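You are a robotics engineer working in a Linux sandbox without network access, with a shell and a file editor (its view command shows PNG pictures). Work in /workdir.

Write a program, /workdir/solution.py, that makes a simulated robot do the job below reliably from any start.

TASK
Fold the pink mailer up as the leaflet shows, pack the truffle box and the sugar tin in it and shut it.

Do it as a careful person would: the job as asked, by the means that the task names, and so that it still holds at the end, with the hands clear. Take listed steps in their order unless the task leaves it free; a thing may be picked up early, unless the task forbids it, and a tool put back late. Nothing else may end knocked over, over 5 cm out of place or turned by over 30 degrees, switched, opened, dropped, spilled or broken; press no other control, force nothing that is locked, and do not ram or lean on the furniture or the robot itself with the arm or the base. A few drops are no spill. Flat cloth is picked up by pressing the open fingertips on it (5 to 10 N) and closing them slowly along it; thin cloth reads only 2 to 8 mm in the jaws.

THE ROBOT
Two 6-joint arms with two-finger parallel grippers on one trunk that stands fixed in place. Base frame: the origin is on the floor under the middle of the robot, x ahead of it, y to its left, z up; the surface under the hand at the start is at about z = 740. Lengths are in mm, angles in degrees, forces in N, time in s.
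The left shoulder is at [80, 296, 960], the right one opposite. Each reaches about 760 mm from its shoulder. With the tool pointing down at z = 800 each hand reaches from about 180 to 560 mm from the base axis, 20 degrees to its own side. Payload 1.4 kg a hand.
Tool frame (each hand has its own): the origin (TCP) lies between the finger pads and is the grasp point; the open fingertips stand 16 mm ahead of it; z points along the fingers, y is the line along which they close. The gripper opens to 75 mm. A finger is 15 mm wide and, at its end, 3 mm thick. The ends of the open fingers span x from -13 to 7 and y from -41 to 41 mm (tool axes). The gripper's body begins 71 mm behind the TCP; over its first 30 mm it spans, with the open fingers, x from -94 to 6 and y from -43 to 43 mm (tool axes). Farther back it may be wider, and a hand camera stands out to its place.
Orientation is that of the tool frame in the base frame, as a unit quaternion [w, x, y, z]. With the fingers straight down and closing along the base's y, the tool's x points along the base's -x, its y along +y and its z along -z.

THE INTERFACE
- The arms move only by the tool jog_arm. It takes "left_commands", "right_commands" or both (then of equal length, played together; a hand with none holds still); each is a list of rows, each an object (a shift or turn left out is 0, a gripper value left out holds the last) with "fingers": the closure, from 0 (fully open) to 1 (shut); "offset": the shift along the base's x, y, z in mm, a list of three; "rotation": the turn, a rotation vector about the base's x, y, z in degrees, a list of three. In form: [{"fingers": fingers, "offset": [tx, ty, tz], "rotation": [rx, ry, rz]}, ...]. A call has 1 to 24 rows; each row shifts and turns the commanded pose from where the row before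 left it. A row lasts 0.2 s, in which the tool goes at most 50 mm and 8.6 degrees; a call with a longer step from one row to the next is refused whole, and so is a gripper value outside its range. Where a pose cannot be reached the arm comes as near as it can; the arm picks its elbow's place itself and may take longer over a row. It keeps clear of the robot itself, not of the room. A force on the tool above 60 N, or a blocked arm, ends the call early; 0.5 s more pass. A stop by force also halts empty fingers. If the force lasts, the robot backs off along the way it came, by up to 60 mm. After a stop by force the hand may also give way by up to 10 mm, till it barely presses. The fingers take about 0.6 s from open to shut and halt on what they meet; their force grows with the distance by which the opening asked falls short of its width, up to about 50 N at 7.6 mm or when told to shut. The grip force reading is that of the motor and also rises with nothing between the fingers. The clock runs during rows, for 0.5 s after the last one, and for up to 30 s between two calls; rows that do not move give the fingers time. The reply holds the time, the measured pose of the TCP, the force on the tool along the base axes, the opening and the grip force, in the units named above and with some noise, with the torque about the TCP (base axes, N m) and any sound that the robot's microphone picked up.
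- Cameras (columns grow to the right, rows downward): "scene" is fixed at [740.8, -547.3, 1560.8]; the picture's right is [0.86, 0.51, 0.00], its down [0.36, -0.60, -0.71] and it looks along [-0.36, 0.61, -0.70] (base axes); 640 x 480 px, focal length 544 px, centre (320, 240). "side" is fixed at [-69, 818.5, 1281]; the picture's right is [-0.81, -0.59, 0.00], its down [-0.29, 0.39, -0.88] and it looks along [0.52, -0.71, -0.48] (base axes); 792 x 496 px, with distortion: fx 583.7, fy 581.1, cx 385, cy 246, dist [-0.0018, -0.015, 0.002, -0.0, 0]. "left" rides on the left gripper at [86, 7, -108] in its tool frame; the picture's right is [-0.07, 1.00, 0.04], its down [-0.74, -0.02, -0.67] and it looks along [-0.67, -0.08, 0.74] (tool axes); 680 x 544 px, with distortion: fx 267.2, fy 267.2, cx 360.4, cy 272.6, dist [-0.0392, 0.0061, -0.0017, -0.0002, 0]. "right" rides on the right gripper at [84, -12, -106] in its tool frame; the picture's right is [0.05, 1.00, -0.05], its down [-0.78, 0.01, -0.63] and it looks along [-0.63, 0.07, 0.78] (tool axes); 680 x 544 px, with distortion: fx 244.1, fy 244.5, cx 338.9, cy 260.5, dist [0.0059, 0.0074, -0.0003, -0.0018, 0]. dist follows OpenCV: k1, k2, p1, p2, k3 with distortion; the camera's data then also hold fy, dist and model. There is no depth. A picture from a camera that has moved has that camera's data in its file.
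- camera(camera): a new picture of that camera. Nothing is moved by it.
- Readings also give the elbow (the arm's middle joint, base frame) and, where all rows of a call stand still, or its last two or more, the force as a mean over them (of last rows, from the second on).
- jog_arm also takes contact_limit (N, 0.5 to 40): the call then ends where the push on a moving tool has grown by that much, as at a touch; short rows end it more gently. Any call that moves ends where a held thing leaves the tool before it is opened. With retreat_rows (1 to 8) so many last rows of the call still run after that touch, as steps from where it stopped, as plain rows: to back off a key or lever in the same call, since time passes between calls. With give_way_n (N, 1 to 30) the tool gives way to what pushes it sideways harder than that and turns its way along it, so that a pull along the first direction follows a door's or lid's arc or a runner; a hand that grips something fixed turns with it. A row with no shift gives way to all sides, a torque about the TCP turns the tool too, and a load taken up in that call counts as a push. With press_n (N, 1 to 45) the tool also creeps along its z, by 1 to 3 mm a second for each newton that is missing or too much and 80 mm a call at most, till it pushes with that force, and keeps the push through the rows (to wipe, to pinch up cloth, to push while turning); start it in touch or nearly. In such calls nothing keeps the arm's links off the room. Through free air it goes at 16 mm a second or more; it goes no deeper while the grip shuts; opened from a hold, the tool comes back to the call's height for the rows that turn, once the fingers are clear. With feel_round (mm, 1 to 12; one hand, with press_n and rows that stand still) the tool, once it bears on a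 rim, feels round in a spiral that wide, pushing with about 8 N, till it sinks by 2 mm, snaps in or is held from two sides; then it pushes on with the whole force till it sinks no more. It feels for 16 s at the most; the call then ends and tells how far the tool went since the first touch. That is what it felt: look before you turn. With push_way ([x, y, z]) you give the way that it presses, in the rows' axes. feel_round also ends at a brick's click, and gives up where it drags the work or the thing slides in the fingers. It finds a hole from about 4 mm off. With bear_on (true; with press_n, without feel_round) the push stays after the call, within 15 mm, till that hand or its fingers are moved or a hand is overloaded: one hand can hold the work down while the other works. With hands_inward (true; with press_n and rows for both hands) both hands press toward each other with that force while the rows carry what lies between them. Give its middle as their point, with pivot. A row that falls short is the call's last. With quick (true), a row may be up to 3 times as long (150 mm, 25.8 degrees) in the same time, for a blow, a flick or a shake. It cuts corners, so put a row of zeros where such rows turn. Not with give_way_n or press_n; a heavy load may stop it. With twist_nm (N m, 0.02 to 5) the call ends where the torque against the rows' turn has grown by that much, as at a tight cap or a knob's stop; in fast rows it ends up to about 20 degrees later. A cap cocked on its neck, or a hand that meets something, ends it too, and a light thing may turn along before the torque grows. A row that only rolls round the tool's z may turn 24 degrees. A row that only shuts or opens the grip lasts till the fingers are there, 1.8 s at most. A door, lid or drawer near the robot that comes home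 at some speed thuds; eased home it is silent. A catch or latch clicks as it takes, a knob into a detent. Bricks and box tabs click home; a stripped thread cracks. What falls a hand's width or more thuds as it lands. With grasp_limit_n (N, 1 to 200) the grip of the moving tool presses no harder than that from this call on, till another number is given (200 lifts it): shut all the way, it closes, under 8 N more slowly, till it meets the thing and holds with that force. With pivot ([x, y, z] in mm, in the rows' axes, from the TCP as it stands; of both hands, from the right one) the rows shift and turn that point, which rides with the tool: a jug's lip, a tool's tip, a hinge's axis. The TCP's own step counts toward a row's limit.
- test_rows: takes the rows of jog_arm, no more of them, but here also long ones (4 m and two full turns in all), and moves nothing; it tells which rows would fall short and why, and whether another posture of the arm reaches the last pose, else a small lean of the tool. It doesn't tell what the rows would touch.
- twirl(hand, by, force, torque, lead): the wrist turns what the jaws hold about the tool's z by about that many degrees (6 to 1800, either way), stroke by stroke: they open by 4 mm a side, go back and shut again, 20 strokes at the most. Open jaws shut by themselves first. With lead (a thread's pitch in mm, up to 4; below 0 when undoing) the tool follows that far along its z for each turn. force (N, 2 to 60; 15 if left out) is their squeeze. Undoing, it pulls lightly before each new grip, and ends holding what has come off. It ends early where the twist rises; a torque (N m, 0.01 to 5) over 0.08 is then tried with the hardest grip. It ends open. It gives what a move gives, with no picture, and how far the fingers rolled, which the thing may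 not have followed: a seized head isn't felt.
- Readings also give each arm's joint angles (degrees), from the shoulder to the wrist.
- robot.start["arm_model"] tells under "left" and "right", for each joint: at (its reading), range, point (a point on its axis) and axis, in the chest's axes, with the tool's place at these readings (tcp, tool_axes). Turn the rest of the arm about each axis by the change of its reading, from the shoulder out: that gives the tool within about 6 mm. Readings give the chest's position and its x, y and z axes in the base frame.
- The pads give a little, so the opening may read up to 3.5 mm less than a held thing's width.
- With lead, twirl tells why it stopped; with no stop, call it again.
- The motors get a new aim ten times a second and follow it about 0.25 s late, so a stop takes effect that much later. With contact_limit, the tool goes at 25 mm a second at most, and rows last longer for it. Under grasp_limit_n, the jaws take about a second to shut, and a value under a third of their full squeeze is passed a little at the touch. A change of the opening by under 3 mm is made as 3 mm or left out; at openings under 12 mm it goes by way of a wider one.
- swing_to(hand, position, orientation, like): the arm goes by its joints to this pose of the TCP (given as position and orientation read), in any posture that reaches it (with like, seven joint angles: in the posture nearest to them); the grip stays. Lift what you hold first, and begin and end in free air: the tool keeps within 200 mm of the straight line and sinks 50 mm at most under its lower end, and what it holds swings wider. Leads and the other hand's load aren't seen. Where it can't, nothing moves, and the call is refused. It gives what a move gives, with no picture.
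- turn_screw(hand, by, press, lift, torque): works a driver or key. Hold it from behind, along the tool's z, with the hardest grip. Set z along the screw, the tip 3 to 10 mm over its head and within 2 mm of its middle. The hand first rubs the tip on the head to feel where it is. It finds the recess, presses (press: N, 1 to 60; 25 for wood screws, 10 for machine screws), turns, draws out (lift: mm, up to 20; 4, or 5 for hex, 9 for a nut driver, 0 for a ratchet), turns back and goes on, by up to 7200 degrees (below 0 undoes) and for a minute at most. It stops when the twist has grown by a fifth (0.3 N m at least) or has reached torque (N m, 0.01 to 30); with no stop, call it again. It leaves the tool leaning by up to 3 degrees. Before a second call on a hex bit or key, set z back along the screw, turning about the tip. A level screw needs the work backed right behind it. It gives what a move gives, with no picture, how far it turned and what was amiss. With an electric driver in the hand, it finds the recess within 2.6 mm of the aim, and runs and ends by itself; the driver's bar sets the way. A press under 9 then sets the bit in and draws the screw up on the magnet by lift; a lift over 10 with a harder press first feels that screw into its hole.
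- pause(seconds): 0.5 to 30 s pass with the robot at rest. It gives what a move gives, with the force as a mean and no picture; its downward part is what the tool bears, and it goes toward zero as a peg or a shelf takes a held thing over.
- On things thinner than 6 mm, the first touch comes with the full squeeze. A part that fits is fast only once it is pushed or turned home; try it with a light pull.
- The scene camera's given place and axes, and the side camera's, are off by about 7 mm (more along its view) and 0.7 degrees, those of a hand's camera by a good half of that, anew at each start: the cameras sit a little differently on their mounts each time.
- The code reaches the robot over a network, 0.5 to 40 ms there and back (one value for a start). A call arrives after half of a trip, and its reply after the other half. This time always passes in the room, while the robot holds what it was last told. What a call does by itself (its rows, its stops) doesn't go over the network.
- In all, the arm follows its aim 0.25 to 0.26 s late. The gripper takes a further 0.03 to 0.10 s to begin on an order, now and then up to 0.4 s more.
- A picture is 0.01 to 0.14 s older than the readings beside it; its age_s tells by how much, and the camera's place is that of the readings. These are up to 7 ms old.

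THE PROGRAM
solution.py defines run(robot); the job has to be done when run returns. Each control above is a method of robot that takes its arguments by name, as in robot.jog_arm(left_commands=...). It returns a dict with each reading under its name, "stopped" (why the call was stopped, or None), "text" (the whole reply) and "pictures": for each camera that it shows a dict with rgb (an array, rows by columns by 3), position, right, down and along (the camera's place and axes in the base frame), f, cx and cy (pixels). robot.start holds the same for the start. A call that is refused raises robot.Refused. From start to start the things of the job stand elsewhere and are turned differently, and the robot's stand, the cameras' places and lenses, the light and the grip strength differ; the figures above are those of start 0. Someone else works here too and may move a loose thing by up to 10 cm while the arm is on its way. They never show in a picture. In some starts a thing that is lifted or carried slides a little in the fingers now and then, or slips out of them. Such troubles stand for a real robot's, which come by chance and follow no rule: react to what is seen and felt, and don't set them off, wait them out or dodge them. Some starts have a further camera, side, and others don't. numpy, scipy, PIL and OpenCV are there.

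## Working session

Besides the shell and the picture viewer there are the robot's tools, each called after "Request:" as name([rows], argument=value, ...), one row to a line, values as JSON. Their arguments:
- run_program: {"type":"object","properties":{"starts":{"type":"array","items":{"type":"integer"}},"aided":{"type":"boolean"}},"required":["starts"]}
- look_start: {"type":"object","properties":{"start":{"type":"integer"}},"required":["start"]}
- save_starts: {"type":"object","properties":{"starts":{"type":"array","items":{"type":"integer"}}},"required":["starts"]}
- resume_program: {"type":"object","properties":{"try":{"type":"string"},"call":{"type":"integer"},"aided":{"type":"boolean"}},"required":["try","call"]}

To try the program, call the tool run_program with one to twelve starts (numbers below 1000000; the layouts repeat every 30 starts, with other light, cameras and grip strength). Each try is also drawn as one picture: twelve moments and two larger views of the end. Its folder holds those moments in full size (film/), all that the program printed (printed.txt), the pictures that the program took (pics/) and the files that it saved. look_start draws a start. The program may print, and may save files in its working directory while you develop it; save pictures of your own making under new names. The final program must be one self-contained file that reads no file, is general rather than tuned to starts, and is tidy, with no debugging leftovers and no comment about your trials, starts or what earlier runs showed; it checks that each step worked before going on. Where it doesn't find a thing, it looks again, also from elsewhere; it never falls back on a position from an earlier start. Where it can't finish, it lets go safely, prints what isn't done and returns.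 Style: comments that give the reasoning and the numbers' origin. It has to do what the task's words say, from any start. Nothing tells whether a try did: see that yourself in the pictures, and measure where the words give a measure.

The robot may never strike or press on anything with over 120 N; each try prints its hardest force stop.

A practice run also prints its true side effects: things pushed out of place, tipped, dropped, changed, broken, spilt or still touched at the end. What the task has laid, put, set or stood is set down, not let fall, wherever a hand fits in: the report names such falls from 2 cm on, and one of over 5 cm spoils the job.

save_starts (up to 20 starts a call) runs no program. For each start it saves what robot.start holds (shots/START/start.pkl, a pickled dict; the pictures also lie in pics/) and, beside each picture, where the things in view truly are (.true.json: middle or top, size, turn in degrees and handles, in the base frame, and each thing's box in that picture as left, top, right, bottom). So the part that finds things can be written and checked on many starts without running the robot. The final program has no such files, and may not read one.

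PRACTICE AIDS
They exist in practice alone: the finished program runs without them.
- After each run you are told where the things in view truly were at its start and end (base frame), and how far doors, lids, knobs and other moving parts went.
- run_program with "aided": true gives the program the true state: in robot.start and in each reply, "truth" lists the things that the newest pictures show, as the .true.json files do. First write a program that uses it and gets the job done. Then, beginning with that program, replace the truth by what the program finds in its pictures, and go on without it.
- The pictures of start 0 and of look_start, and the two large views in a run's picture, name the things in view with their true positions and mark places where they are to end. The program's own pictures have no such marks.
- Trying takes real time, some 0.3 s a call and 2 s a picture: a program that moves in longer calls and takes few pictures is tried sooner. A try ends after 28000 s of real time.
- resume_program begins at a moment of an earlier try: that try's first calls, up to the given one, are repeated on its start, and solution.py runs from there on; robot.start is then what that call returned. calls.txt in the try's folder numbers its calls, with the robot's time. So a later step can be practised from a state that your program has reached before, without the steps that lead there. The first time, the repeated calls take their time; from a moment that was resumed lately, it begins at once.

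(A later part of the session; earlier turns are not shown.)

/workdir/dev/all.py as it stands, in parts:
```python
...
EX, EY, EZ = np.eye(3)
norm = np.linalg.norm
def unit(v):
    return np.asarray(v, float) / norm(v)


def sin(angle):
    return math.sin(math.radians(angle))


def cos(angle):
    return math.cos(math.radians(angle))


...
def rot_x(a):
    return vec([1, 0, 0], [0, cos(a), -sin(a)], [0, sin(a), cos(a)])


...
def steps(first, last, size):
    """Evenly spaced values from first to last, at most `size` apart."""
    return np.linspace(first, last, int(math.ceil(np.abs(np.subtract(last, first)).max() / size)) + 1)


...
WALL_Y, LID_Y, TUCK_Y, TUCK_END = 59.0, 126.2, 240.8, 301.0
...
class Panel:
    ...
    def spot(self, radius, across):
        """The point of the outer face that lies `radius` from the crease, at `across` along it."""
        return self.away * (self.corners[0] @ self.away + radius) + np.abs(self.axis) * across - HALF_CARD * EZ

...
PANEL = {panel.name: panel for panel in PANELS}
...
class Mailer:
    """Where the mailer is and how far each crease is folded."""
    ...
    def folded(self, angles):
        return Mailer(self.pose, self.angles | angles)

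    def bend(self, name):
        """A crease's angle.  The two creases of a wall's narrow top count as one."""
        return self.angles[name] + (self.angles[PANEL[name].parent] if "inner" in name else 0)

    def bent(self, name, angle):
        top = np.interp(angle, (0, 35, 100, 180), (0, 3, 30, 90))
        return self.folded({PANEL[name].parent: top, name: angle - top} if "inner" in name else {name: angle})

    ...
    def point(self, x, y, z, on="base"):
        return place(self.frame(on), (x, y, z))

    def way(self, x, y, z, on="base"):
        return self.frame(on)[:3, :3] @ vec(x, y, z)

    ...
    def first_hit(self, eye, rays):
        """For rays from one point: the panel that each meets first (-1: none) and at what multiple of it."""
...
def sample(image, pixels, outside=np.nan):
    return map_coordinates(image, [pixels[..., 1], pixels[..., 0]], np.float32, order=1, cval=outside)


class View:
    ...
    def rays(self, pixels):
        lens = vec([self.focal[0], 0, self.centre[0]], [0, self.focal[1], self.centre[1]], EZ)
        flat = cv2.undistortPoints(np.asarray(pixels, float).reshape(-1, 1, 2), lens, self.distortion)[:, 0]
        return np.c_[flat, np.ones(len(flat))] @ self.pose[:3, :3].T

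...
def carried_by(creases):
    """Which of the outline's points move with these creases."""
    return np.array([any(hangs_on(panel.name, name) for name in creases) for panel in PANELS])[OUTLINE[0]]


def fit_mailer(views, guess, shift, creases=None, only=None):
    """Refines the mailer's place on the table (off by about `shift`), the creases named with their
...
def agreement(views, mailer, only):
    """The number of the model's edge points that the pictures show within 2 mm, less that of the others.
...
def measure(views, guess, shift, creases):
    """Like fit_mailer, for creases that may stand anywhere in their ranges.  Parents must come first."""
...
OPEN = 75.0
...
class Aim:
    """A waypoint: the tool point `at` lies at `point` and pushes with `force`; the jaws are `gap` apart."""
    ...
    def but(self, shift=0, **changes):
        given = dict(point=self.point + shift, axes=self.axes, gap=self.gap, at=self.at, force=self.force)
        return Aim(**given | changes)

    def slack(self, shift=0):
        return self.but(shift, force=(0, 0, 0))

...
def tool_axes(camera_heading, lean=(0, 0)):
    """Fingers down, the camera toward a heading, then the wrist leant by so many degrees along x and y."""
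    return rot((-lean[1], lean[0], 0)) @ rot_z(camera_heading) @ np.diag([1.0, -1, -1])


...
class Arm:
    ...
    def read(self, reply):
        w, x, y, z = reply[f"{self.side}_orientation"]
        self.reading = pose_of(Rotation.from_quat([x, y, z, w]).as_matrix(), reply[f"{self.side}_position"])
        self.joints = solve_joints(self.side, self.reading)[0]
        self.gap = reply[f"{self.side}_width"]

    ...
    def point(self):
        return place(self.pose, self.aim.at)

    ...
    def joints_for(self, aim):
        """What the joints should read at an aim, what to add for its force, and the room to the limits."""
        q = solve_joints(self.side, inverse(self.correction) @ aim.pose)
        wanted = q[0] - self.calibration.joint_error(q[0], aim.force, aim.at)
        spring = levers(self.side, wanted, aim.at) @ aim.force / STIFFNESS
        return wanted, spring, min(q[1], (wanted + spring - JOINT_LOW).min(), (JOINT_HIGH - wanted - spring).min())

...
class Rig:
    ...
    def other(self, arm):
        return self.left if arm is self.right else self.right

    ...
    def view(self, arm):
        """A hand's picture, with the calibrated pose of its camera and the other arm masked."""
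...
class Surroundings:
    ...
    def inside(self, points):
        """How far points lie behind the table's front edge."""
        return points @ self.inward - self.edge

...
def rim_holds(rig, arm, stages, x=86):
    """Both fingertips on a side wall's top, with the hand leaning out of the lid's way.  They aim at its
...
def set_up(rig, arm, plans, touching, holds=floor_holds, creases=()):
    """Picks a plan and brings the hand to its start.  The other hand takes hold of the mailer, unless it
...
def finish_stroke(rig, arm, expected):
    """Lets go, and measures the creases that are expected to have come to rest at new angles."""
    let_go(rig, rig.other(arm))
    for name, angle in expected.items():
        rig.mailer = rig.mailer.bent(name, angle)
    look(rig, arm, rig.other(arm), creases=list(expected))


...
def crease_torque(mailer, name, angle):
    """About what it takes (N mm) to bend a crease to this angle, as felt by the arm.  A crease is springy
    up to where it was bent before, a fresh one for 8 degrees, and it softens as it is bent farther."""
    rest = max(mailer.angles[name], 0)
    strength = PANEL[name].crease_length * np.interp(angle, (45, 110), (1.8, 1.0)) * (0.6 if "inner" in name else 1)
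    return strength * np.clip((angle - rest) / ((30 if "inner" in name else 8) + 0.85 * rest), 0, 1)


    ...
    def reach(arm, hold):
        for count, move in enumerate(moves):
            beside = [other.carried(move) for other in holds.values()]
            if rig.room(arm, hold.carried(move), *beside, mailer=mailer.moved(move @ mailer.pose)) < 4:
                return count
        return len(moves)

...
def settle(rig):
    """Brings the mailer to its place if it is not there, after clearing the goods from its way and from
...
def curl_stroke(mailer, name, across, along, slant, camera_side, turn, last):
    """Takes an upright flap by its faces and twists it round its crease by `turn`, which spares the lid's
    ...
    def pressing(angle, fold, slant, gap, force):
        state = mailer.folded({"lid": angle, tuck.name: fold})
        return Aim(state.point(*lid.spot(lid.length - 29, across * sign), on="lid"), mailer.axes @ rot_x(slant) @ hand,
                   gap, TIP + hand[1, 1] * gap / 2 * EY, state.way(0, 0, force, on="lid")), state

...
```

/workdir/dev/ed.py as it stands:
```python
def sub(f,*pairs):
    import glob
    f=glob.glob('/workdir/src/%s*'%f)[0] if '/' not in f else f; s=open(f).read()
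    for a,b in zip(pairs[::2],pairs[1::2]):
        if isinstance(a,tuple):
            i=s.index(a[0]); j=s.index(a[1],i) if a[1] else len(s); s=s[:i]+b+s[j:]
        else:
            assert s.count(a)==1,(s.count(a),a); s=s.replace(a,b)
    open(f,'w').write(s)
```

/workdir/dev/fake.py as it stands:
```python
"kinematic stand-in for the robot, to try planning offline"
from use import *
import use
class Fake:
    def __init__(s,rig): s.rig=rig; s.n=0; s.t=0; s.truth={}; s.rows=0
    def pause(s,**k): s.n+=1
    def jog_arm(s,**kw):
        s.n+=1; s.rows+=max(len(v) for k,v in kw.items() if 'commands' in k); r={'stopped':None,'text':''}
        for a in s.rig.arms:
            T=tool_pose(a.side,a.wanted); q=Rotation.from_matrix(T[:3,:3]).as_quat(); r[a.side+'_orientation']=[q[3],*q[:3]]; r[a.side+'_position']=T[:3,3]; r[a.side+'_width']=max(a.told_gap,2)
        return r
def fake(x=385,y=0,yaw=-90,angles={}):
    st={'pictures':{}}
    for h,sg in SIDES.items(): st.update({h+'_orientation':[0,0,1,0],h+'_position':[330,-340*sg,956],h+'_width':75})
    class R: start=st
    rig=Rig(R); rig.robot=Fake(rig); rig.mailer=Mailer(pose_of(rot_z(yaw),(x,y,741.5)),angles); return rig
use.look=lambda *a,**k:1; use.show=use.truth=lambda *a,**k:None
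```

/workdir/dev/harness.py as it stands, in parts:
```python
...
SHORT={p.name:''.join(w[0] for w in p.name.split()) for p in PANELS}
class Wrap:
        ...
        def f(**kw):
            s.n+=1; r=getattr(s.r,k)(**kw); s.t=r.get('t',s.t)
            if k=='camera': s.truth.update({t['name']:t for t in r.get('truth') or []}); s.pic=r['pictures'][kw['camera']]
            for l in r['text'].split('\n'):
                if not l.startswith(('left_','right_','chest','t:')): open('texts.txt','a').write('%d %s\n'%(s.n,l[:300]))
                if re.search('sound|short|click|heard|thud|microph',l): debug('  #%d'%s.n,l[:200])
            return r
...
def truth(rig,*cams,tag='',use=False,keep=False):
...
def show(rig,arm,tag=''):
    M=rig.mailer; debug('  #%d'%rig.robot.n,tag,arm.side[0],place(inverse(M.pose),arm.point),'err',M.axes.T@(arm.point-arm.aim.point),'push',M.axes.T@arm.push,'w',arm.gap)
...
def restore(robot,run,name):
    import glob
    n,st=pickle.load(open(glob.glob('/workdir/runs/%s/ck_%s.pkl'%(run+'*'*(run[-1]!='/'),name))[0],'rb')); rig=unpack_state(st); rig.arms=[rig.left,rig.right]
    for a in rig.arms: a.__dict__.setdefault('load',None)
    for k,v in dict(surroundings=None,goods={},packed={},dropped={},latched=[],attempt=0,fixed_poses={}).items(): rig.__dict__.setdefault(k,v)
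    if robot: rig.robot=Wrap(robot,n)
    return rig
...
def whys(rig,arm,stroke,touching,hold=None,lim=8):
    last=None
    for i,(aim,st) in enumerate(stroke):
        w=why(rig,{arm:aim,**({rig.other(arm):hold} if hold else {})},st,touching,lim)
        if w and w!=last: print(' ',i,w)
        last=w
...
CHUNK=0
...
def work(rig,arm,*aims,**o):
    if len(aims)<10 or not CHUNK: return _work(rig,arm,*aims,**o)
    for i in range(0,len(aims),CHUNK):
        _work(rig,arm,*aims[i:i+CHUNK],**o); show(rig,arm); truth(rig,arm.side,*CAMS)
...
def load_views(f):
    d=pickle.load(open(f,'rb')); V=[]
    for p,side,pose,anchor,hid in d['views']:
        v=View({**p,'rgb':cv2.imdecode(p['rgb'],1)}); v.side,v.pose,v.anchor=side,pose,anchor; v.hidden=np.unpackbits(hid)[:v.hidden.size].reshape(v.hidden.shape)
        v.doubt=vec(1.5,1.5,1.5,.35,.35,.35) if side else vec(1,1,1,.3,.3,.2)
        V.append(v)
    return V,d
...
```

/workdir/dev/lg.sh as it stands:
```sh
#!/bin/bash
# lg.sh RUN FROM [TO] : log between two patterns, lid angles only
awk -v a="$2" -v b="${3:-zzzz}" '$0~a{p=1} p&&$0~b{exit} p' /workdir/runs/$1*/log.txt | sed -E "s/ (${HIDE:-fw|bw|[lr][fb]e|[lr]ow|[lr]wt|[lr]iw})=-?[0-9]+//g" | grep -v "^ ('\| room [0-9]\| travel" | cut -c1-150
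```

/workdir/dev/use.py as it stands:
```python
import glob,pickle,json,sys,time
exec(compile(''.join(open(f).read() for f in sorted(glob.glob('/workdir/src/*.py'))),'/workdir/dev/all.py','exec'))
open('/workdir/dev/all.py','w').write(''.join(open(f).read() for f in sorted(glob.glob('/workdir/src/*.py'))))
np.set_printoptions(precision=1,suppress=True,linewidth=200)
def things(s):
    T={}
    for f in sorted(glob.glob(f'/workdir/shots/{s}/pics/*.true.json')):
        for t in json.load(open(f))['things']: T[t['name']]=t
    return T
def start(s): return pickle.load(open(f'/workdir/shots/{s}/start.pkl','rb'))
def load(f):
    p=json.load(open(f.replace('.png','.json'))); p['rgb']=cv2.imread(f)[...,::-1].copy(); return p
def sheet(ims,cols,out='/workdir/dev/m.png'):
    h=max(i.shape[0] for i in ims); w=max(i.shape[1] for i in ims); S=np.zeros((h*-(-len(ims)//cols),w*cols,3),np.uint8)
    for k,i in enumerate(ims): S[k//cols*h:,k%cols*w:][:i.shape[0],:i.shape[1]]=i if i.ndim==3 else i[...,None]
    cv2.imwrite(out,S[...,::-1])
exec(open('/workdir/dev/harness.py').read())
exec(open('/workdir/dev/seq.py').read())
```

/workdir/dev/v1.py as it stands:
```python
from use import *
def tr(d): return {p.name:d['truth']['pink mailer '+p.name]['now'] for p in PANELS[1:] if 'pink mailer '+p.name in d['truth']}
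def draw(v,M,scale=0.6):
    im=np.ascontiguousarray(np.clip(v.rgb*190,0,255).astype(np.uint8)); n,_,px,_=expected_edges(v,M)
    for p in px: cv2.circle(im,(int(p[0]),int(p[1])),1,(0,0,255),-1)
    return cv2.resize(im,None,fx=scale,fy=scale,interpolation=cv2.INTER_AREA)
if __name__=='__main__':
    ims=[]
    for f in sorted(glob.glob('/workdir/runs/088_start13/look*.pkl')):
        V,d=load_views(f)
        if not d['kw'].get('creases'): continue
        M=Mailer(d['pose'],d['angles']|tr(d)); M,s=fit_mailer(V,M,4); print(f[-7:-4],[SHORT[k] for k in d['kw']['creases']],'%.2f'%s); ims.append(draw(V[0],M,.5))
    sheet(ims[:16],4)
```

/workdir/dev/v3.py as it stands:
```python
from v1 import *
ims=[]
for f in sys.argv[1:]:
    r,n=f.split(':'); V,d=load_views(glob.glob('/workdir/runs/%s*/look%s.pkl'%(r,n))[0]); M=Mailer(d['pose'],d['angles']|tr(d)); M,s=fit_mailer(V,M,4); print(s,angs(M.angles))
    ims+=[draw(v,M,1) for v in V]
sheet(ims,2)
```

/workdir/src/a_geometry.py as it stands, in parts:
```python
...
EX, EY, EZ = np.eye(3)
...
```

```bash
cd /workdir; for r in 105 106; do HIDE='bw|[lr][fb]e|[lr]ow|[lr]wt|[lr]iw|[lr]lw' dev/lg.sh $r 'shut' | tr '\n' ' ' | sed -E 's/ #[0-9]+ TRUE//g; s/ +#/\n/g'; echo; done
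```

```text
== shut the lid 0
481 look rl 0.84 [425.8 3.4] -88.8
482 hold l [-88.2 -30.5 69.9] err [0.3 -0.5 1.4] push [0.2 0.2 -18.3] w 44.0
483 r [20.7 29.2 191.9] err [0.7 -3.6 0.5] push [0.1 -0. -0.8] w 34.0  [434, 7, 734] -88 fw=90 tf=76
485 r [21.3 27.3 177.2] err [1.3 -4.3 0.3] push [-0.7 1.5 -3.7] w 34.0  [434, 7, 734] -88 fw=90 tf=101
487 r [20.4 25.7 169.6] err [0.4 -3.7 3.4] push [-0.3 0.7 -4.5] w 28.9  [434, 7, 734] -88 fw=90 l=2 tf=113
489 r [20. -2.3 162.7] err [0. -7.8 7. ] push [-1.5 0.6 -7. ] w 28.9  [434, 7, 734] -88 fw=90 l=14 tf=108
491 r [22.1 -26.6 139.1] err [2.1 -11.6 -0.1] push [-0.8 1.8 -6.3] w 28.5  [434, 7, 734] -88 fw=90 l=32 tf=114
493 r [22.9 -43. 117. ] err [2.9 -12.1 -1.3] push [-2.4 4.7 -8.2] w 28.9  [434, 7, 734] -88 fw=90 l=48 tf=113
495 r [24.6 -59.1 80. ] err [4.6 -18.2 -14. ] push [-1.4 5.6 -5.2] w 28.9  [434, 7, 734] -88 fw=90 l=74 tf=102
497 r [20.6 -30.2 89.3] err [0.6 -8.3 -5.8] push [-1. 2.4 -4.2] w 39.6  [434, 7, 734] -88 fw=90 l=81 tf=102
499 r [21.8 -11. 78. ] err [1.8 15.6 9.3] push [-0.7 -1.7 -3.8] w 74.4  [421, 0, 734] -96 fw=86 l=77 tf=97
501 r [20. -11.4 75.9] err [0. 15.2 8.7] push [-0. -1.6 -8. ] w 74.0  [421, 0, 734] -96 fw=85 l=81 tf=95
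508 look rl 0.71 [410.4 -4.2] -97.5 l=78(-3) tf=102(+6)  [421, -1, 734] -97 fw=89 l=81 tf=96 
== shut the lid 0
533 look rl 0.74 [432.9 -2.5] -90.5
534 hold l [-84.7 -27.2 71.9] err [3.8 2.8 3.4] push [-0.6 0. -18.2] w 44.3
535 r [20.4 29.3 189.8] err [0.4 -0.8 0.8] push [0.1 -0.1 -1.1] w 33.8  [418, -6, 737] -91 fw=90 l=2 tf=78
537 r [20.9 30.6 178. ] err [0.9 0.8 2.4] push [-0.2 0.7 -3.5] w 33.8  [418, -6, 737] -91 fw=90 l=2 tf=99
539 r [19.9 28.3 168.4] err [-0.1 0.5 2.7] push [0.2 -0.4 -3.7] w 29.5  [418, -6, 737] -91 fw=90 l=6 tf=111
541 r [20.1 0.6 159. ] err [0.1 -3.7 4.1] push [-0.5 -0.6 -5.7] w 29.5  [418, -6, 737] -91 fw=90 l=20 tf=104
543 r [20.1 -19.6 143.6] err [0.1 -3.8 5.1] push [-0.9 0.6 -6.5] w 29.5  [418, -6, 737] -91 fw=90 l=33 tf=102
545 r [21.8 -43.2 111.8] err [1.8 -12.1 -6. ] push [-0.4 2.4 -4.9] w 29.5  [418, -6, 737] -91 fw=90 l=56 tf=91
547 r [22.1 -52.6 86.5] err [2.1 -11.7 -7.3] push [-0.1 3.6 -4. ] w 29.5  [418, -6, 737] -91 fw=90 l=70 tf=86
549 r [19.1 -25.9 97.4] err [-0.9 -3.9 2.4] push [-1.1 2.6 -5.9] w 40.7  [418, -5, 737] -91 fw=91 l=73 tf=88
551 r [21.1 -6.5 110.1] err [1.1 20.1 41.4] push [-7.6 6.1 -21.3] w 75.2  [418, -5, 737] -90 fw=91 l=65 tf=62
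553 r [20.9 -5.5 109.3] err [0.9 21.1 42.1] push [-7.6 6.8 -26.7] w 75.2  [418, -5, 737] -90 fw=91 l=65 tf=61
560 look rl 0.66 [434.7 -2.4] -90.4 l=46(-8) tf=83(+18)  [418, -5, 737] -91 fw=91 l=54 tf=65 
```

```bash
cd /workdir/dev; grep -A1 'room -5' ../runs/104_start19/log.txt | head -2; tail -2 ../runs/104_start19/notes.txt; grep -A2 'tuck flap 0' ../runs/104_start19/log.txt;  grep -n 'JOINT_LOW\|JOINT_HIGH' ../src/a_geometry.py | head -3; cat feas.py; cat > t.py <<'E'
from use import *
rig=restore(None,'104_start19','fllw'); arm=rig.right; print(np.round(arm.calibration.values[:6],1))
exec('kw='+open('/workdir/runs/104_start19/notes.txt').read().split('\n')[-3].split('}')[0]+'}')
S=curl_stroke(rig.mailer,along=-EX,**kw)
for aim,st in S[::3]:
    w=arm.joints_for(aim); print(round(st.angles['tuck flap']),w[0],w[1],round(w[2]))
whys(rig,arm,S[::2],['tuck flap'],list(rim_holds(rig,rig.left,S))[1][1],15)
E
python t.py
```

```text
 room -5 set_up
 ('14', '-5 l llw f(-1,14); 1 l lwt f(5,14); 3 l liw f(5,14)') [-88.5 -30. ] [8.5 0. -5.3]
{'name': 'tuck flap', 'across': 20, 'slant': 45, 'camera_side': -1, 'turn': 78, 'last': 114} [-86. -30.] [ 8.5  0.  -5.3]
{'name': 'tuck flap', 'across': 20, 'slant': 38, 'camera_side': -1, 'turn': 70, 'last': 114} [-86. -30.] [ 8.5  0.  -5.3]
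== fold the tuck flap 0
#495 look rl 0.83 [420.7 2.5] -89.0
 #496 hold l [-83. -30.4 71.8] err [3. -0.4 3.3] push [-0.5 0.2 -18.1] w 44.0
106:JOINT_LOW = vec(-148, -88, 2, -88, -88, -118)
107:JOINT_HIGH = vec(148, 118, 175, 88, 88, 118)
146:    return q, min((q - JOINT_LOW).min(), (JOINT_HIGH - q).min(), (UPPER_ARM + fore - span) / 2)
"feasibility of each stage over work poses: python feas.py 'xs' 'ys' 'yaws' [stages]"
from fake import *
from multiprocessing import Pool
G=use.__dict__; rooms=[]
G.update(explain=lambda r,o:rooms.append(r),explain_travel=lambda *a:None,debug=lambda *a:None)
A={'front wall':93}; B=A|{'left back ear':88,'right back ear':88}; C=B|{'left front ear':88,'right front ear':88}
D=C|side_angles('left',46,12,36)|side_angles('right',46,12,36); T=C|side_angles('left',90,92,88)|side_angles('right',90,92,88)|{'front wall':89,'back wall':89}
W=T|{'left lid wing':93,'right lid wing':93}; FE={'left front ear':-40,'right front ear':-40}
def chain(rig,a):
    b=rig.other(a); raise_back_wall(rig,b); plumb_front_wall(rig,a); roll_side(rig,a); palm_press(rig,a,44,13)
def second(rig,a):
    rig.mailer=rig.mailer.folded(side_angles(a.side,46,12,36)); roll_side(rig,a); palm_press(rig,a,44,13)
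ST=dict(fs=({},lambda r,a:scoop(r,a,'front wall',45,[26*a.sign,50*a.sign])),ff=({'front wall':22},lambda r,a:fold_over(r,a,'front wall',154,[26*a.sign,50*a.sign],1)),
 bs=(A|FE,lambda r,a:scoop(r,a,a.side+' back ear',50,[85])),bf=(A|FE|{'left back ear':24,'right back ear':24},lambda r,a:fold_over(r,a,a.side+' back ear',148,[85],1)),
 fe=(B|FE,crease_front_ear),cs=(C,crease_side),rs=(C|side_angles('left',2,4,36)|side_angles('right',2,4,36),raise_side),ch=(D,chain),s2=(T,second),
 wi=(T,crease_wing),tu=(W,crease_tuck),cl=(W|{'tuck flap':64},close_lid))
names=sys.argv[4].split() if len(sys.argv)>4 else list(ST)
def one(p):
    out='%d %4d %4d '%p
    for n in names:
        out+=' '
        for k in (0,1):
            rig=fake(*p,ST[n][0]); rooms.clear(); rig.travel=lambda arm,goal:setattr(arm,'aim',goal)
            rig.follow=lambda paths,*a,**k:[(setattr(arm,'aim',q[-1]),setattr(arm,'joints',arm.joints_for(q[-1])[0])) for arm,q in paths.items()]
            try: ST[n][1](rig,rig.arms[k]); r=min(rooms,default=6); out+='#' if r>=5.5 else '+' if r>=0 else '-'
            except Trouble as e: out+='.'
    return out
if __name__=='__main__':
    print(' '*15+' '.join(names)); t=time.time()
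    for l in Pool(2).imap(one,[(x,y,w) for w in eval(sys.argv[3]) for y in eval(sys.argv[2]) for x in eval(sys.argv[1])]): print(l,flush=True)
    print('%.0f s'%(time.time()-t))
[-1.   0.   0.6  1.7 -0.9 -2.3]
0 [ 19.9  41.8  45.   74.8  44.4 -61.8] [0. 0. 0. 0. 0. 0.] 10
6 [ 24.8  32.9  67.9  51.2  40.5 -56.7] [0. 0. 0. 0. 0. 0.] 29
26 [ 28.7  15.4  99.3  20.2  31.2 -58.2] [0. 0. 0. 0. 0. 0.] 57
46 [ 33.3   6.2 123.   -9.4  21.3 -62.9] [0. 0. 0. 0. 0. 0.] 51
65 [ 37.6   8.2 140.8 -43.2  12.4 -71.1] [0. 0. 0. 0. 0. 0.] 33
78 [ 40.5  20.5 149.5 -72.2   7.7 -78. ] [0.2 1.5 1.4 7.  0.8 1.3] 17
96 [ 40.7  24.5 150.  -76.9   7.3 -77.9] [-0.1  1.3  0.9  5.8 -0.1  1.1] 13
114 [ 40.4  29.  149.3 -80.9   7.5 -78. ] [-0.3  1.   0.5  4.5 -0.7  0.8] 9
95 [ 40.7  24.1 149.8 -77.2   7.3 -78.1] [0. 0. 0. 0. 0. 0.] 11
66 [ 38.8   9.2 143.8 -47.9  11.1 -71.4] [0. 0. 0. 0. 0. 0.] 30
  0 -6 l llw f(-62,-48); 1 l liw f(5,14); 1 l lwt f(5,14)
```

```bash
cd /workdir/dev; cat > p.py <<'E'
from ed import sub
sub('h',
('def rim_holds','    for lean, row in'),'''def front_holds(rig, arm, stages):
    """Jaws on the front wall, with the hand leaning out of the lid's way, just clear of the side wall."""
    for lean in (45, 38, 52):
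        axes = rig.mailer.axes @ tool_axes(90 - 90 * arm.sign, (lean * arm.sign, 0))
        hold = Aim(rig.mailer.point((76 - 28 * sin(lean) / cos(lean)) * arm.sign, -WALL_Y, 48), axes, 0, force=-15 * EZ)
        yield hold.slack(20 * EZ - 25 * axes[:, 2]).but(gap=30), hold


def rim_holds(rig, arm, stages, x=88):
    """Both fingertips on a side wall's top.  Too far in they still rest on it, but too far out they slip off."""
''',
('def drive(','def let_go'),'''def drive(rig, arm, aims, parts, most, repeats=1, **options):
    """Works through the aims in some parts.  Creases differ, so the push that was missing at the end of one
    part, up to `most`, is added in the next.  The last aim is repeated while the hand stays short of it."""
    ways, extra = [unit(way + 1e-9) for way in np.gradient([aim.point for aim in aims], axis=0)], 0
    for part in [*np.array_split(range(len(aims)), parts), *[[-1]] * repeats]:
        work(rig, arm, *(aims[k].but(force=aims[k].force + extra * ways[k]) for k in part), **options)
        extra = np.clip((arm.push - aims[part[-1]].force) @ ways[part[-1]], 0, most)
        if CHUNK or repeats > 1: show(rig, arm)
        if part[-1] == -1 and (aims[-1].point - arm.point) @ ways[-1] < 3:
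            break


''')
sub('k',
'plans, [name], rim_holds)','plans, [name], front_holds)',
'    work(rig, arm, aims[pushing[0]], *aims[pushing[0]:pushing[-1] + 1], speed=12)\n','    work(rig, arm, aims[pushing[0]], speed=12)\n    drive(rig, arm, aims[pushing[0]:pushing[-1] + 1], 1, 6, 3, speed=12)\n',
('def closing_stroke',None),'''def lid_press(mailer, sign, across, lean, angle, slant, gap, force):
    """A stage with the rear fingertip on the lid, while the tuck flap slides down the front wall."""
    hand, lid = tool_axes(90 - 90 * sign, (lean * sign, 0)), PANEL["lid"]
    state = mailer.folded({"lid": angle, "tuck flap": np.interp(angle, (67, 90), (106, 90))})
    return Aim(state.point(*lid.spot(lid.length - 40, across * sign), on="lid"), mailer.axes @ rot_x(slant) @ hand,
               gap, (6, hand[1, 1] * gap / 2, 16), state.way(0, 0, force, on="lid")), state


def pressing_stroke(mailer, sign, across, lean):
    stage, first = partial(lid_press, mailer, sign, across, lean, slant=6, gap=70), min(mailer.angles["lid"], 85)
    stages = [stage(angle, force=6) for angle in steps(first, 91, 4)]
    (touching, _), (shut, state) = stages[0], stages[-1]
    return [(touching.slack(40 * EZ), mailer), (touching.slack(), mailer), *stages, (shut.slack(), state), (shut.slack(50 * EZ), state)]


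def closing_stroke(mailer, sign, across, lean):
    """The jaws straddle the corner between lid and tuck flap.  The front fingertip folds the flap down on the
    wings, to 113 degrees; under 105 its end would land on the front wall.  At 45 mm from the crease that push
    points at the lid's hinge.  The rear finger pulls the lid over until the flap is 15 mm inside."""
    hand, lid, tuck = tool_axes(90 - 90 * sign, (lean * sign, 0)), PANEL["lid"], PANEL["tuck flap"]
    first, loose = mailer.angles["lid"], min(mailer.angles[tuck.name], 100)

    def straddling(angle, fold, play):
        state, slant = mailer.folded({"lid": angle, tuck.name: fold}), max(angle + fold / 2 - 88, 0)
        on_flap = crease_torque(mailer, tuck.name, fold) / 45 + np.interp(fold, (80, 113), (0, 4 - angle / 30))
        on_lid = (crease_torque(mailer, "lid", angle) - on_flap * (45 + lid.length * cos(fold))) / 80 * (angle > first)
        gap = min((45 * sin(fold) + 2 + play) / cos(angle - slant), OPEN)
        force = state.way(0, 0, on_flap, on=tuck.name) + state.way(0, 0, on_lid, on="lid")
        return Aim(state.point(*tuck.spot(45, across * sign), on=tuck.name), mailer.axes @ rot_x(slant) @ hand,
                   gap, (6, -hand[1, 1] * gap / 2, 16), force), state

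    press, upright = partial(lid_press, mailer, sign, across, lean), min(first, 48)
    return [(straddling(first, loose, 10)[0].slack(30 * EZ), mailer), straddling(first, loose, 10),
            *(straddling(upright, fold, 6) for fold in steps(loose, 113, 10)[1:]),
            *(straddling(angle, 113, np.interp(angle, (10, 35), (6, -4))) for angle in steps(upright + 3, 67, 5)),
            press(68, 26, 47, 4), press(70, 10, 47, 4), *pressing_stroke(mailer.folded({"lid": 72}), sign, across, lean)[2:]]


def close_lid(rig, arm):
    """A lid only stays more than 65 degrees shut if its flap is inside, and then it just needs pressing."""
    stroke = pressing_stroke if rig.mailer.angles["lid"] > 65 else closing_stroke
    plans = (partial(stroke, sign=arm.sign, across=across, lean=lean) for lean in (30, 38, 22) for across in (10, 25, 40))
    *aims, slack, clear = set_up(rig, arm, plans, ["lid", "tuck flap", "front wall"], partial(rim_holds, x=90.5 - rig.attempt % 2))
    work(rig, arm, *aims, speed=10)
    show(rig, arm); truth(rig, "left")
    # The flap wedges against the front wall on its last millimetres.
    work(rig, arm, aims[-1].but(force=-(14 + 3 * rig.attempt) * EZ), speed=10)
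    rig.robot.pause(seconds=6)
    show(rig, arm); truth(rig, "left")
    work(rig, arm, slack, clear, speed=10)
    finish_stroke(rig, arm, {"lid": 91, "tuck flap": 90})


''')
sub('m','crease_wing, arm, ["lid"])','crease_wing, arm, ["lid"], ["lid", "tuck flap"])','crease_tuck, rig.right, ["lid"])','crease_tuck, rig.right, ["lid"], ["lid"])',
'            settle(rig)\n','            if rig.mailer.angles["lid"] < 20:\n                settle(rig)\n')
sub('c_',
'''        score += (merit /''','''        beyond = pixels + normals * 2.5 * reach[:, None]
        if len(beyond):
            merit -= 1.5 * (sample(view.pink, beyond, 0) > 0.5) * (mailer.first_hit(view.eye, view.rays(beyond))[0] < 0)
        score += (merit /''',
'''less that of the others.
    Points that''','''less that of the others and
    of those with pink beyond them where the model has none.  Points that''')
E
python p.py; cat > v2.py <<'E'
"python v2.py GLOB : errors of measure() on dumped looks"
from v1 import *
from multiprocessing import Pool
def one(f):
    V,d=load_views(f); cr=list(d['kw'].get('creases') or [])
    if not cr or not d['truth']: return []
    G=Mailer(d['pose'],d['angles']); T=Mailer(*d['out']).folded(tr(d)); t=time.time(); M,s=measure(V,G,d['kw'].get('shift',4),cr)
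    return [(SHORT[k].lstrip('lr') or 'l',M.bend(k)-T.bend(k),Mailer(*d['out']).bend(k)-T.bend(k),f[14:-4],s,time.time()-t) for k in cr if k in tr(d)]
if __name__=='__main__':
    R=[r for o in Pool(2).map(one,sorted(f for g in sys.argv[1:] for f in glob.glob('/workdir/runs/%s*/look*.pkl'%g)),1) for r in o]
    for k in sorted({r[0] for r in R}):
        e=np.abs([r[1:3] for r in R if r[0]==k]); print(k,len(e),'mean',e.mean(0),'max',e.max(0),[(r[3],round(r[1])) for r in R if r[0]==k and abs(r[1])>5])
    print('share min',min(r[4] for r in R),'time max',max(r[5] for r in R))
E
python v2.py 104 105 106
```

```text
be 16 mean [0.2 0.2] max [0.7 0.7] []
bw 6 mean [0.2 0.2] max [0.4 0.4] []
fe 22 mean [4.  3.9] max [40.6 36.6] [('104_start13/look189', 35), ('104_start13/look223', 41)]
fw 29 mean [0.3 0.3] max [0.8 0.8] []
iw 16 mean [1.3 1.4] max [5.6 5.6] [('104_start5/look325', -6)]
l 35 mean [18.6  1.6] max [78.7 13.5] [('104_start13/look556', -7), ('104_start19/look434', 73), ('104_start5/look491', 43), ('104_start5/look522', 42), ('104_start5/look553', 43), ('104_start5/look583', 32), ('104_start5/look637', 74), ('104_start5/look668', 72), ('104_start5/look698', 78), ('104_start5/look728', 79), ('104_start5/look758', 74), ('106_start13/look560', -8)]
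ow 8 mean [0.7 0.7] max [1.9 1.9] []
tf 18 mean [4.7 2.8] max [18.8 18.4] [('104_start13/look527', 8), ('104_start13/look556', 18), ('104_start4/look503', 19), ('105_start4/look508', -15), ('106_start13/look560', 18)]
w 17 mean [17.7  1.9] max [59.1  7.8] [('104_start19/look434', 27), ('104_start19/look488', -8), ('104_start4/look429', -28), ('104_start5/look491', 28), ('104_start5/look522', 28), ('104_start5/look553', 26), ('104_start5/look583', -59), ('104_start5/look637', 18), ('104_start5/look668', 22), ('104_start5/look698', 12), ('104_start5/look728', 21), ('104_start5/look758', 19)]
share min 0.1270718232044199 time max 4.0491859912872314
```

```bash
cd /workdir/dev; python feas.py '[390,405,420,435,450]' '[0,20]' '[-90]' 'wi tu cl'
```

```text
               wi tu cl
390    0  -90  ## ++ ++
405    0  -90  ## ## ++
420    0  -90  ## ## ++
435    0  -90  ## ## ++
450    0  -90  ## ## ++
390   20  -90  ## -+ ++
405   20  -90  ## ## ++
420   20  -90  ## ## ++
435   20  -90  ## ## ++
450   20  -90  ## ## ++
10 s
```

```bash
cd /workdir/dev; cat > p.py <<'E'
from ed import sub
sub('c_',
('        beyond = pixels + normals * 2.5','        score += (merit /'),'',
'''less that of the others and
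    of those with pink beyond them where the model has none.  Points that''','''less that of the others.
    Points that''',
'RANGES = {','''def colour_votes(view, mailer):
    """Rays some 6 mm apart through the room round the mailer: +1 for one that sees pink, -1 for any other."""
    spacing = max(2, round(6 * view.focal[0] / norm(mailer.middle - view.eye)))
    rows, columns = (spacing * index for index in np.nonzero(view.hidden[::spacing, ::spacing] == 0))
    rays = view.rays(np.c_[columns, rows])
    near = norm(np.cross(mailer.point(0, 20, 50) - view.eye, rays), axis=1) < 240 * norm(rays, axis=1)
    return rays[near], 2 * view.pink[rows, columns][near] - 1


RANGES = {''',
('    for k, name in enumerate(creases):\n        only','    return fit_mailer(views, mailer, 2'),'''    colours = [(view.eye, *colour_votes(view, mailer)) for view in views]

    def merit(name, only, state):
        covered = sum(votes[state.first_hit(eye, rays)[0] >= 0].sum() for eye, rays, votes in colours)
        return agreement(views, state, only) + REGION * covered - 0.08 * abs(state.bend(name) - guess.bend(name))

    for k, name in enumerate(creases):
        angles = steps(*RANGES[name.removeprefix("left ").removeprefix("right ")], 1 if name in ("back wall", "lid") else 2)
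        mailer = max((mailer.bent(name, angle) for angle in angles), key=partial(merit, name, ~carried_by(creases[k + 1:])))
''','def measure(','import os; REGION = float(os.environ.get("REGION", 0.3))\ndef measure(')
E
python p.py; for r in 0.15 0.5; do REGION=$r python v2.py 104 105 106 | sed 's/_start/:/g; s/\/look/:/g'; done
```

```text
be 16 mean [0.2 0.2] max [0.7 0.7] []
bw 6 mean [0.2 0.2] max [0.4 0.4] []
fe 22 mean [6.5 3.9] max [45.4 36.6] [('104:13:189', 35), ('104:13:223', 39), ('104:4:180', 45), ('104:4:180', 14)]
fw 29 mean [0.9 0.3] max [17.4  0.8] [('104:4:180', -17)]
iw 16 mean [1.2 1.4] max [5.6 5.6] [('104:5:325', -6)]
l 35 mean [2.6 1.6] max [ 9.9 13.5] [('104:13:556', -6), ('104:19:434', -6), ('104:5:491', 8), ('104:5:522', 10), ('104:5:583', 9), ('106:13:560', -8)]
ow 8 mean [0.6 0.7] max [1.9 1.9] []
tf 18 mean [3.5 2.8] max [19.8 18.4] [('104:13:527', 6), ('104:13:556', 20), ('104:4:503', -8), ('105:4:508', 6), ('106:13:560', 18)]
w 17 mean [9.8 1.9] max [61.5  7.8] [('104:13:481', -8), ('104:19:434', 16), ('104:19:488', -8), ('104:5:491', -61), ('104:5:522', 12), ('104:5:553', 9), ('104:5:583', 10), ('104:5:637', 9), ('104:5:668', 8), ('104:5:698', 8), ('104:5:728', 8)]
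share min 0.13513513513513514 time max 7.404522180557251
be 16 mean [0.3 0.2] max [0.7 0.7] []
bw 6 mean [0.2 0.2] max [0.4 0.4] []
fe 22 mean [9.5 3.9] max [45.4 36.6] [('104:13:189', 44), ('104:13:189', 13), ('104:13:223', 43), ('104:13:223', 13), ('104:19:191', 10), ('104:19:191', 16), ('104:4:180', 45), ('104:4:180', 14)]
fw 29 mean [2.  0.3] max [17.4  0.8] [('104:13:189', -11), ('104:13:223', -10), ('104:19:191', -12), ('104:4:180', -17)]
iw 16 mean [1.1 1.4] max [4.  5.6] []
l 35 mean [2.4 1.6] max [10.1 13.5] [('104:13:556', -10), ('104:19:434', -6), ('104:5:491', 8), ('106:13:560', -8)]
ow 8 mean [0.7 0.7] max [1.9 1.9] []
tf 18 mean [4.9 2.8] max [28.8 18.4] [('104:13:527', 6), ('104:13:556', 29), ('104:4:475', 7), ('104:4:503', -8), ('105:4:508', -14), ('106:13:560', 18)]
w 17 mean [12.8  1.9] max [67.5  7.8] [('104:13:481', -8), ('104:19:434', -67), ('104:19:488', -8), ('104:5:491', -63), ('104:5:522', 12), ('104:5:553', 9), ('104:5:583', 10), ('104:5:637', 8), ('104:5:668', 8), ('104:5:698', 8), ('104:5:728', 8)]
share min 0.13314447592067988 time max 7.045376777648926
```

```bash
cd /workdir/dev; cat > p.py <<'E'
from ed import sub
sub('c_',
'''        score += (merit /''','''        beyond = pixels + normals * 2.5 * reach[:, None]
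        if len(beyond):
            merit -= BEYOND * (sample(view.pink, beyond, 0) > 0.5) * (mailer.first_hit(view.eye, view.rays(beyond))[0] < 0)
        score += (merit /''','import os; ','import os; BEYOND = float(os.environ.get("BEYOND", 1.5)); ')
sub('/workdir/dev/v2.py',"G=Mailer(d['pose'],d['angles'])","G=Mailer(d['pose'] if norm(d['pose']-d['out'][0])<8 else d['out'][0],d['angles'])")
E
python p.py; REGION=0 python v2.py 104 105 106 | sed 's/_start/:/g; s/\/look/:/g' | grep -v '\[\]'; BEYOND=0 REGION=.1 python v2.py 104 105 106 | sed 's/_start/:/g; s/\/look/:/g'| grep -v '\[\]'; sed -i 's/^sheet(ims,2)/sheet([cv2.resize(i,None,fx=.7,fy=.7,interpolation=cv2.INTER_AREA) for i in ims],3)/' v3.py; python v3.py 104_start13:189 106_start13:560
```

```text
fe 22 mean [4.  3.9] max [40.6 36.6] [('104:13:189', 35), ('104:13:223', 41)]
iw 16 mean [1.3 1.4] max [5.6 5.6] [('104:5:325', -6)]
l 35 mean [1.2 1.6] max [ 8.2 13.5] [('106:13:560', -8)]
tf 18 mean [3.6 2.8] max [18.8 18.4] [('104:13:527', 8), ('104:4:503', 19), ('105:4:508', -12), ('106:13:560', 18)]
w 17 mean [3.3 1.9] max [27.6  7.8] [('104:19:488', -8), ('104:4:429', -28)]
share min 0.6627218934911243 time max 7.477729320526123
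fe 22 mean [6.5 3.9] max [45.4 36.6] [('104:13:189', 35), ('104:13:223', 39), ('104:4:180', 45), ('104:4:180', 14)]
fw 29 mean [0.9 0.3] max [17.4  0.8] [('104:4:180', -17)]
iw 16 mean [1.4 1.4] max [5.6 5.6] [('104:5:325', -6)]
l 35 mean [1.2 1.6] max [ 8.2 13.5] [('106:13:560', -8)]
tf 18 mean [2.8 2.8] max [18.4 18.4] [('104:13:527', 6), ('104:4:503', -8), ('105:4:508', -12), ('106:13:560', 18)]
w 17 mean [2.2 1.9] max [7.9 7.8] [('104:13:481', -8), ('104:19:488', -8)]
share min 0.6627218934911243 time max 8.061427593231201
0.8571428571428571 fw=95 lfe=-43 lbe=90 rfe=-43 rbe=89
0.7771428571428571 fw=91 bw=90 l=54 tf=65 lfe=90 lbe=90 low=90 lwt=94 liw=86 llw=96 rfe=90 rbe=90 row=90 rwt=93 riw=86 rlw=94
```

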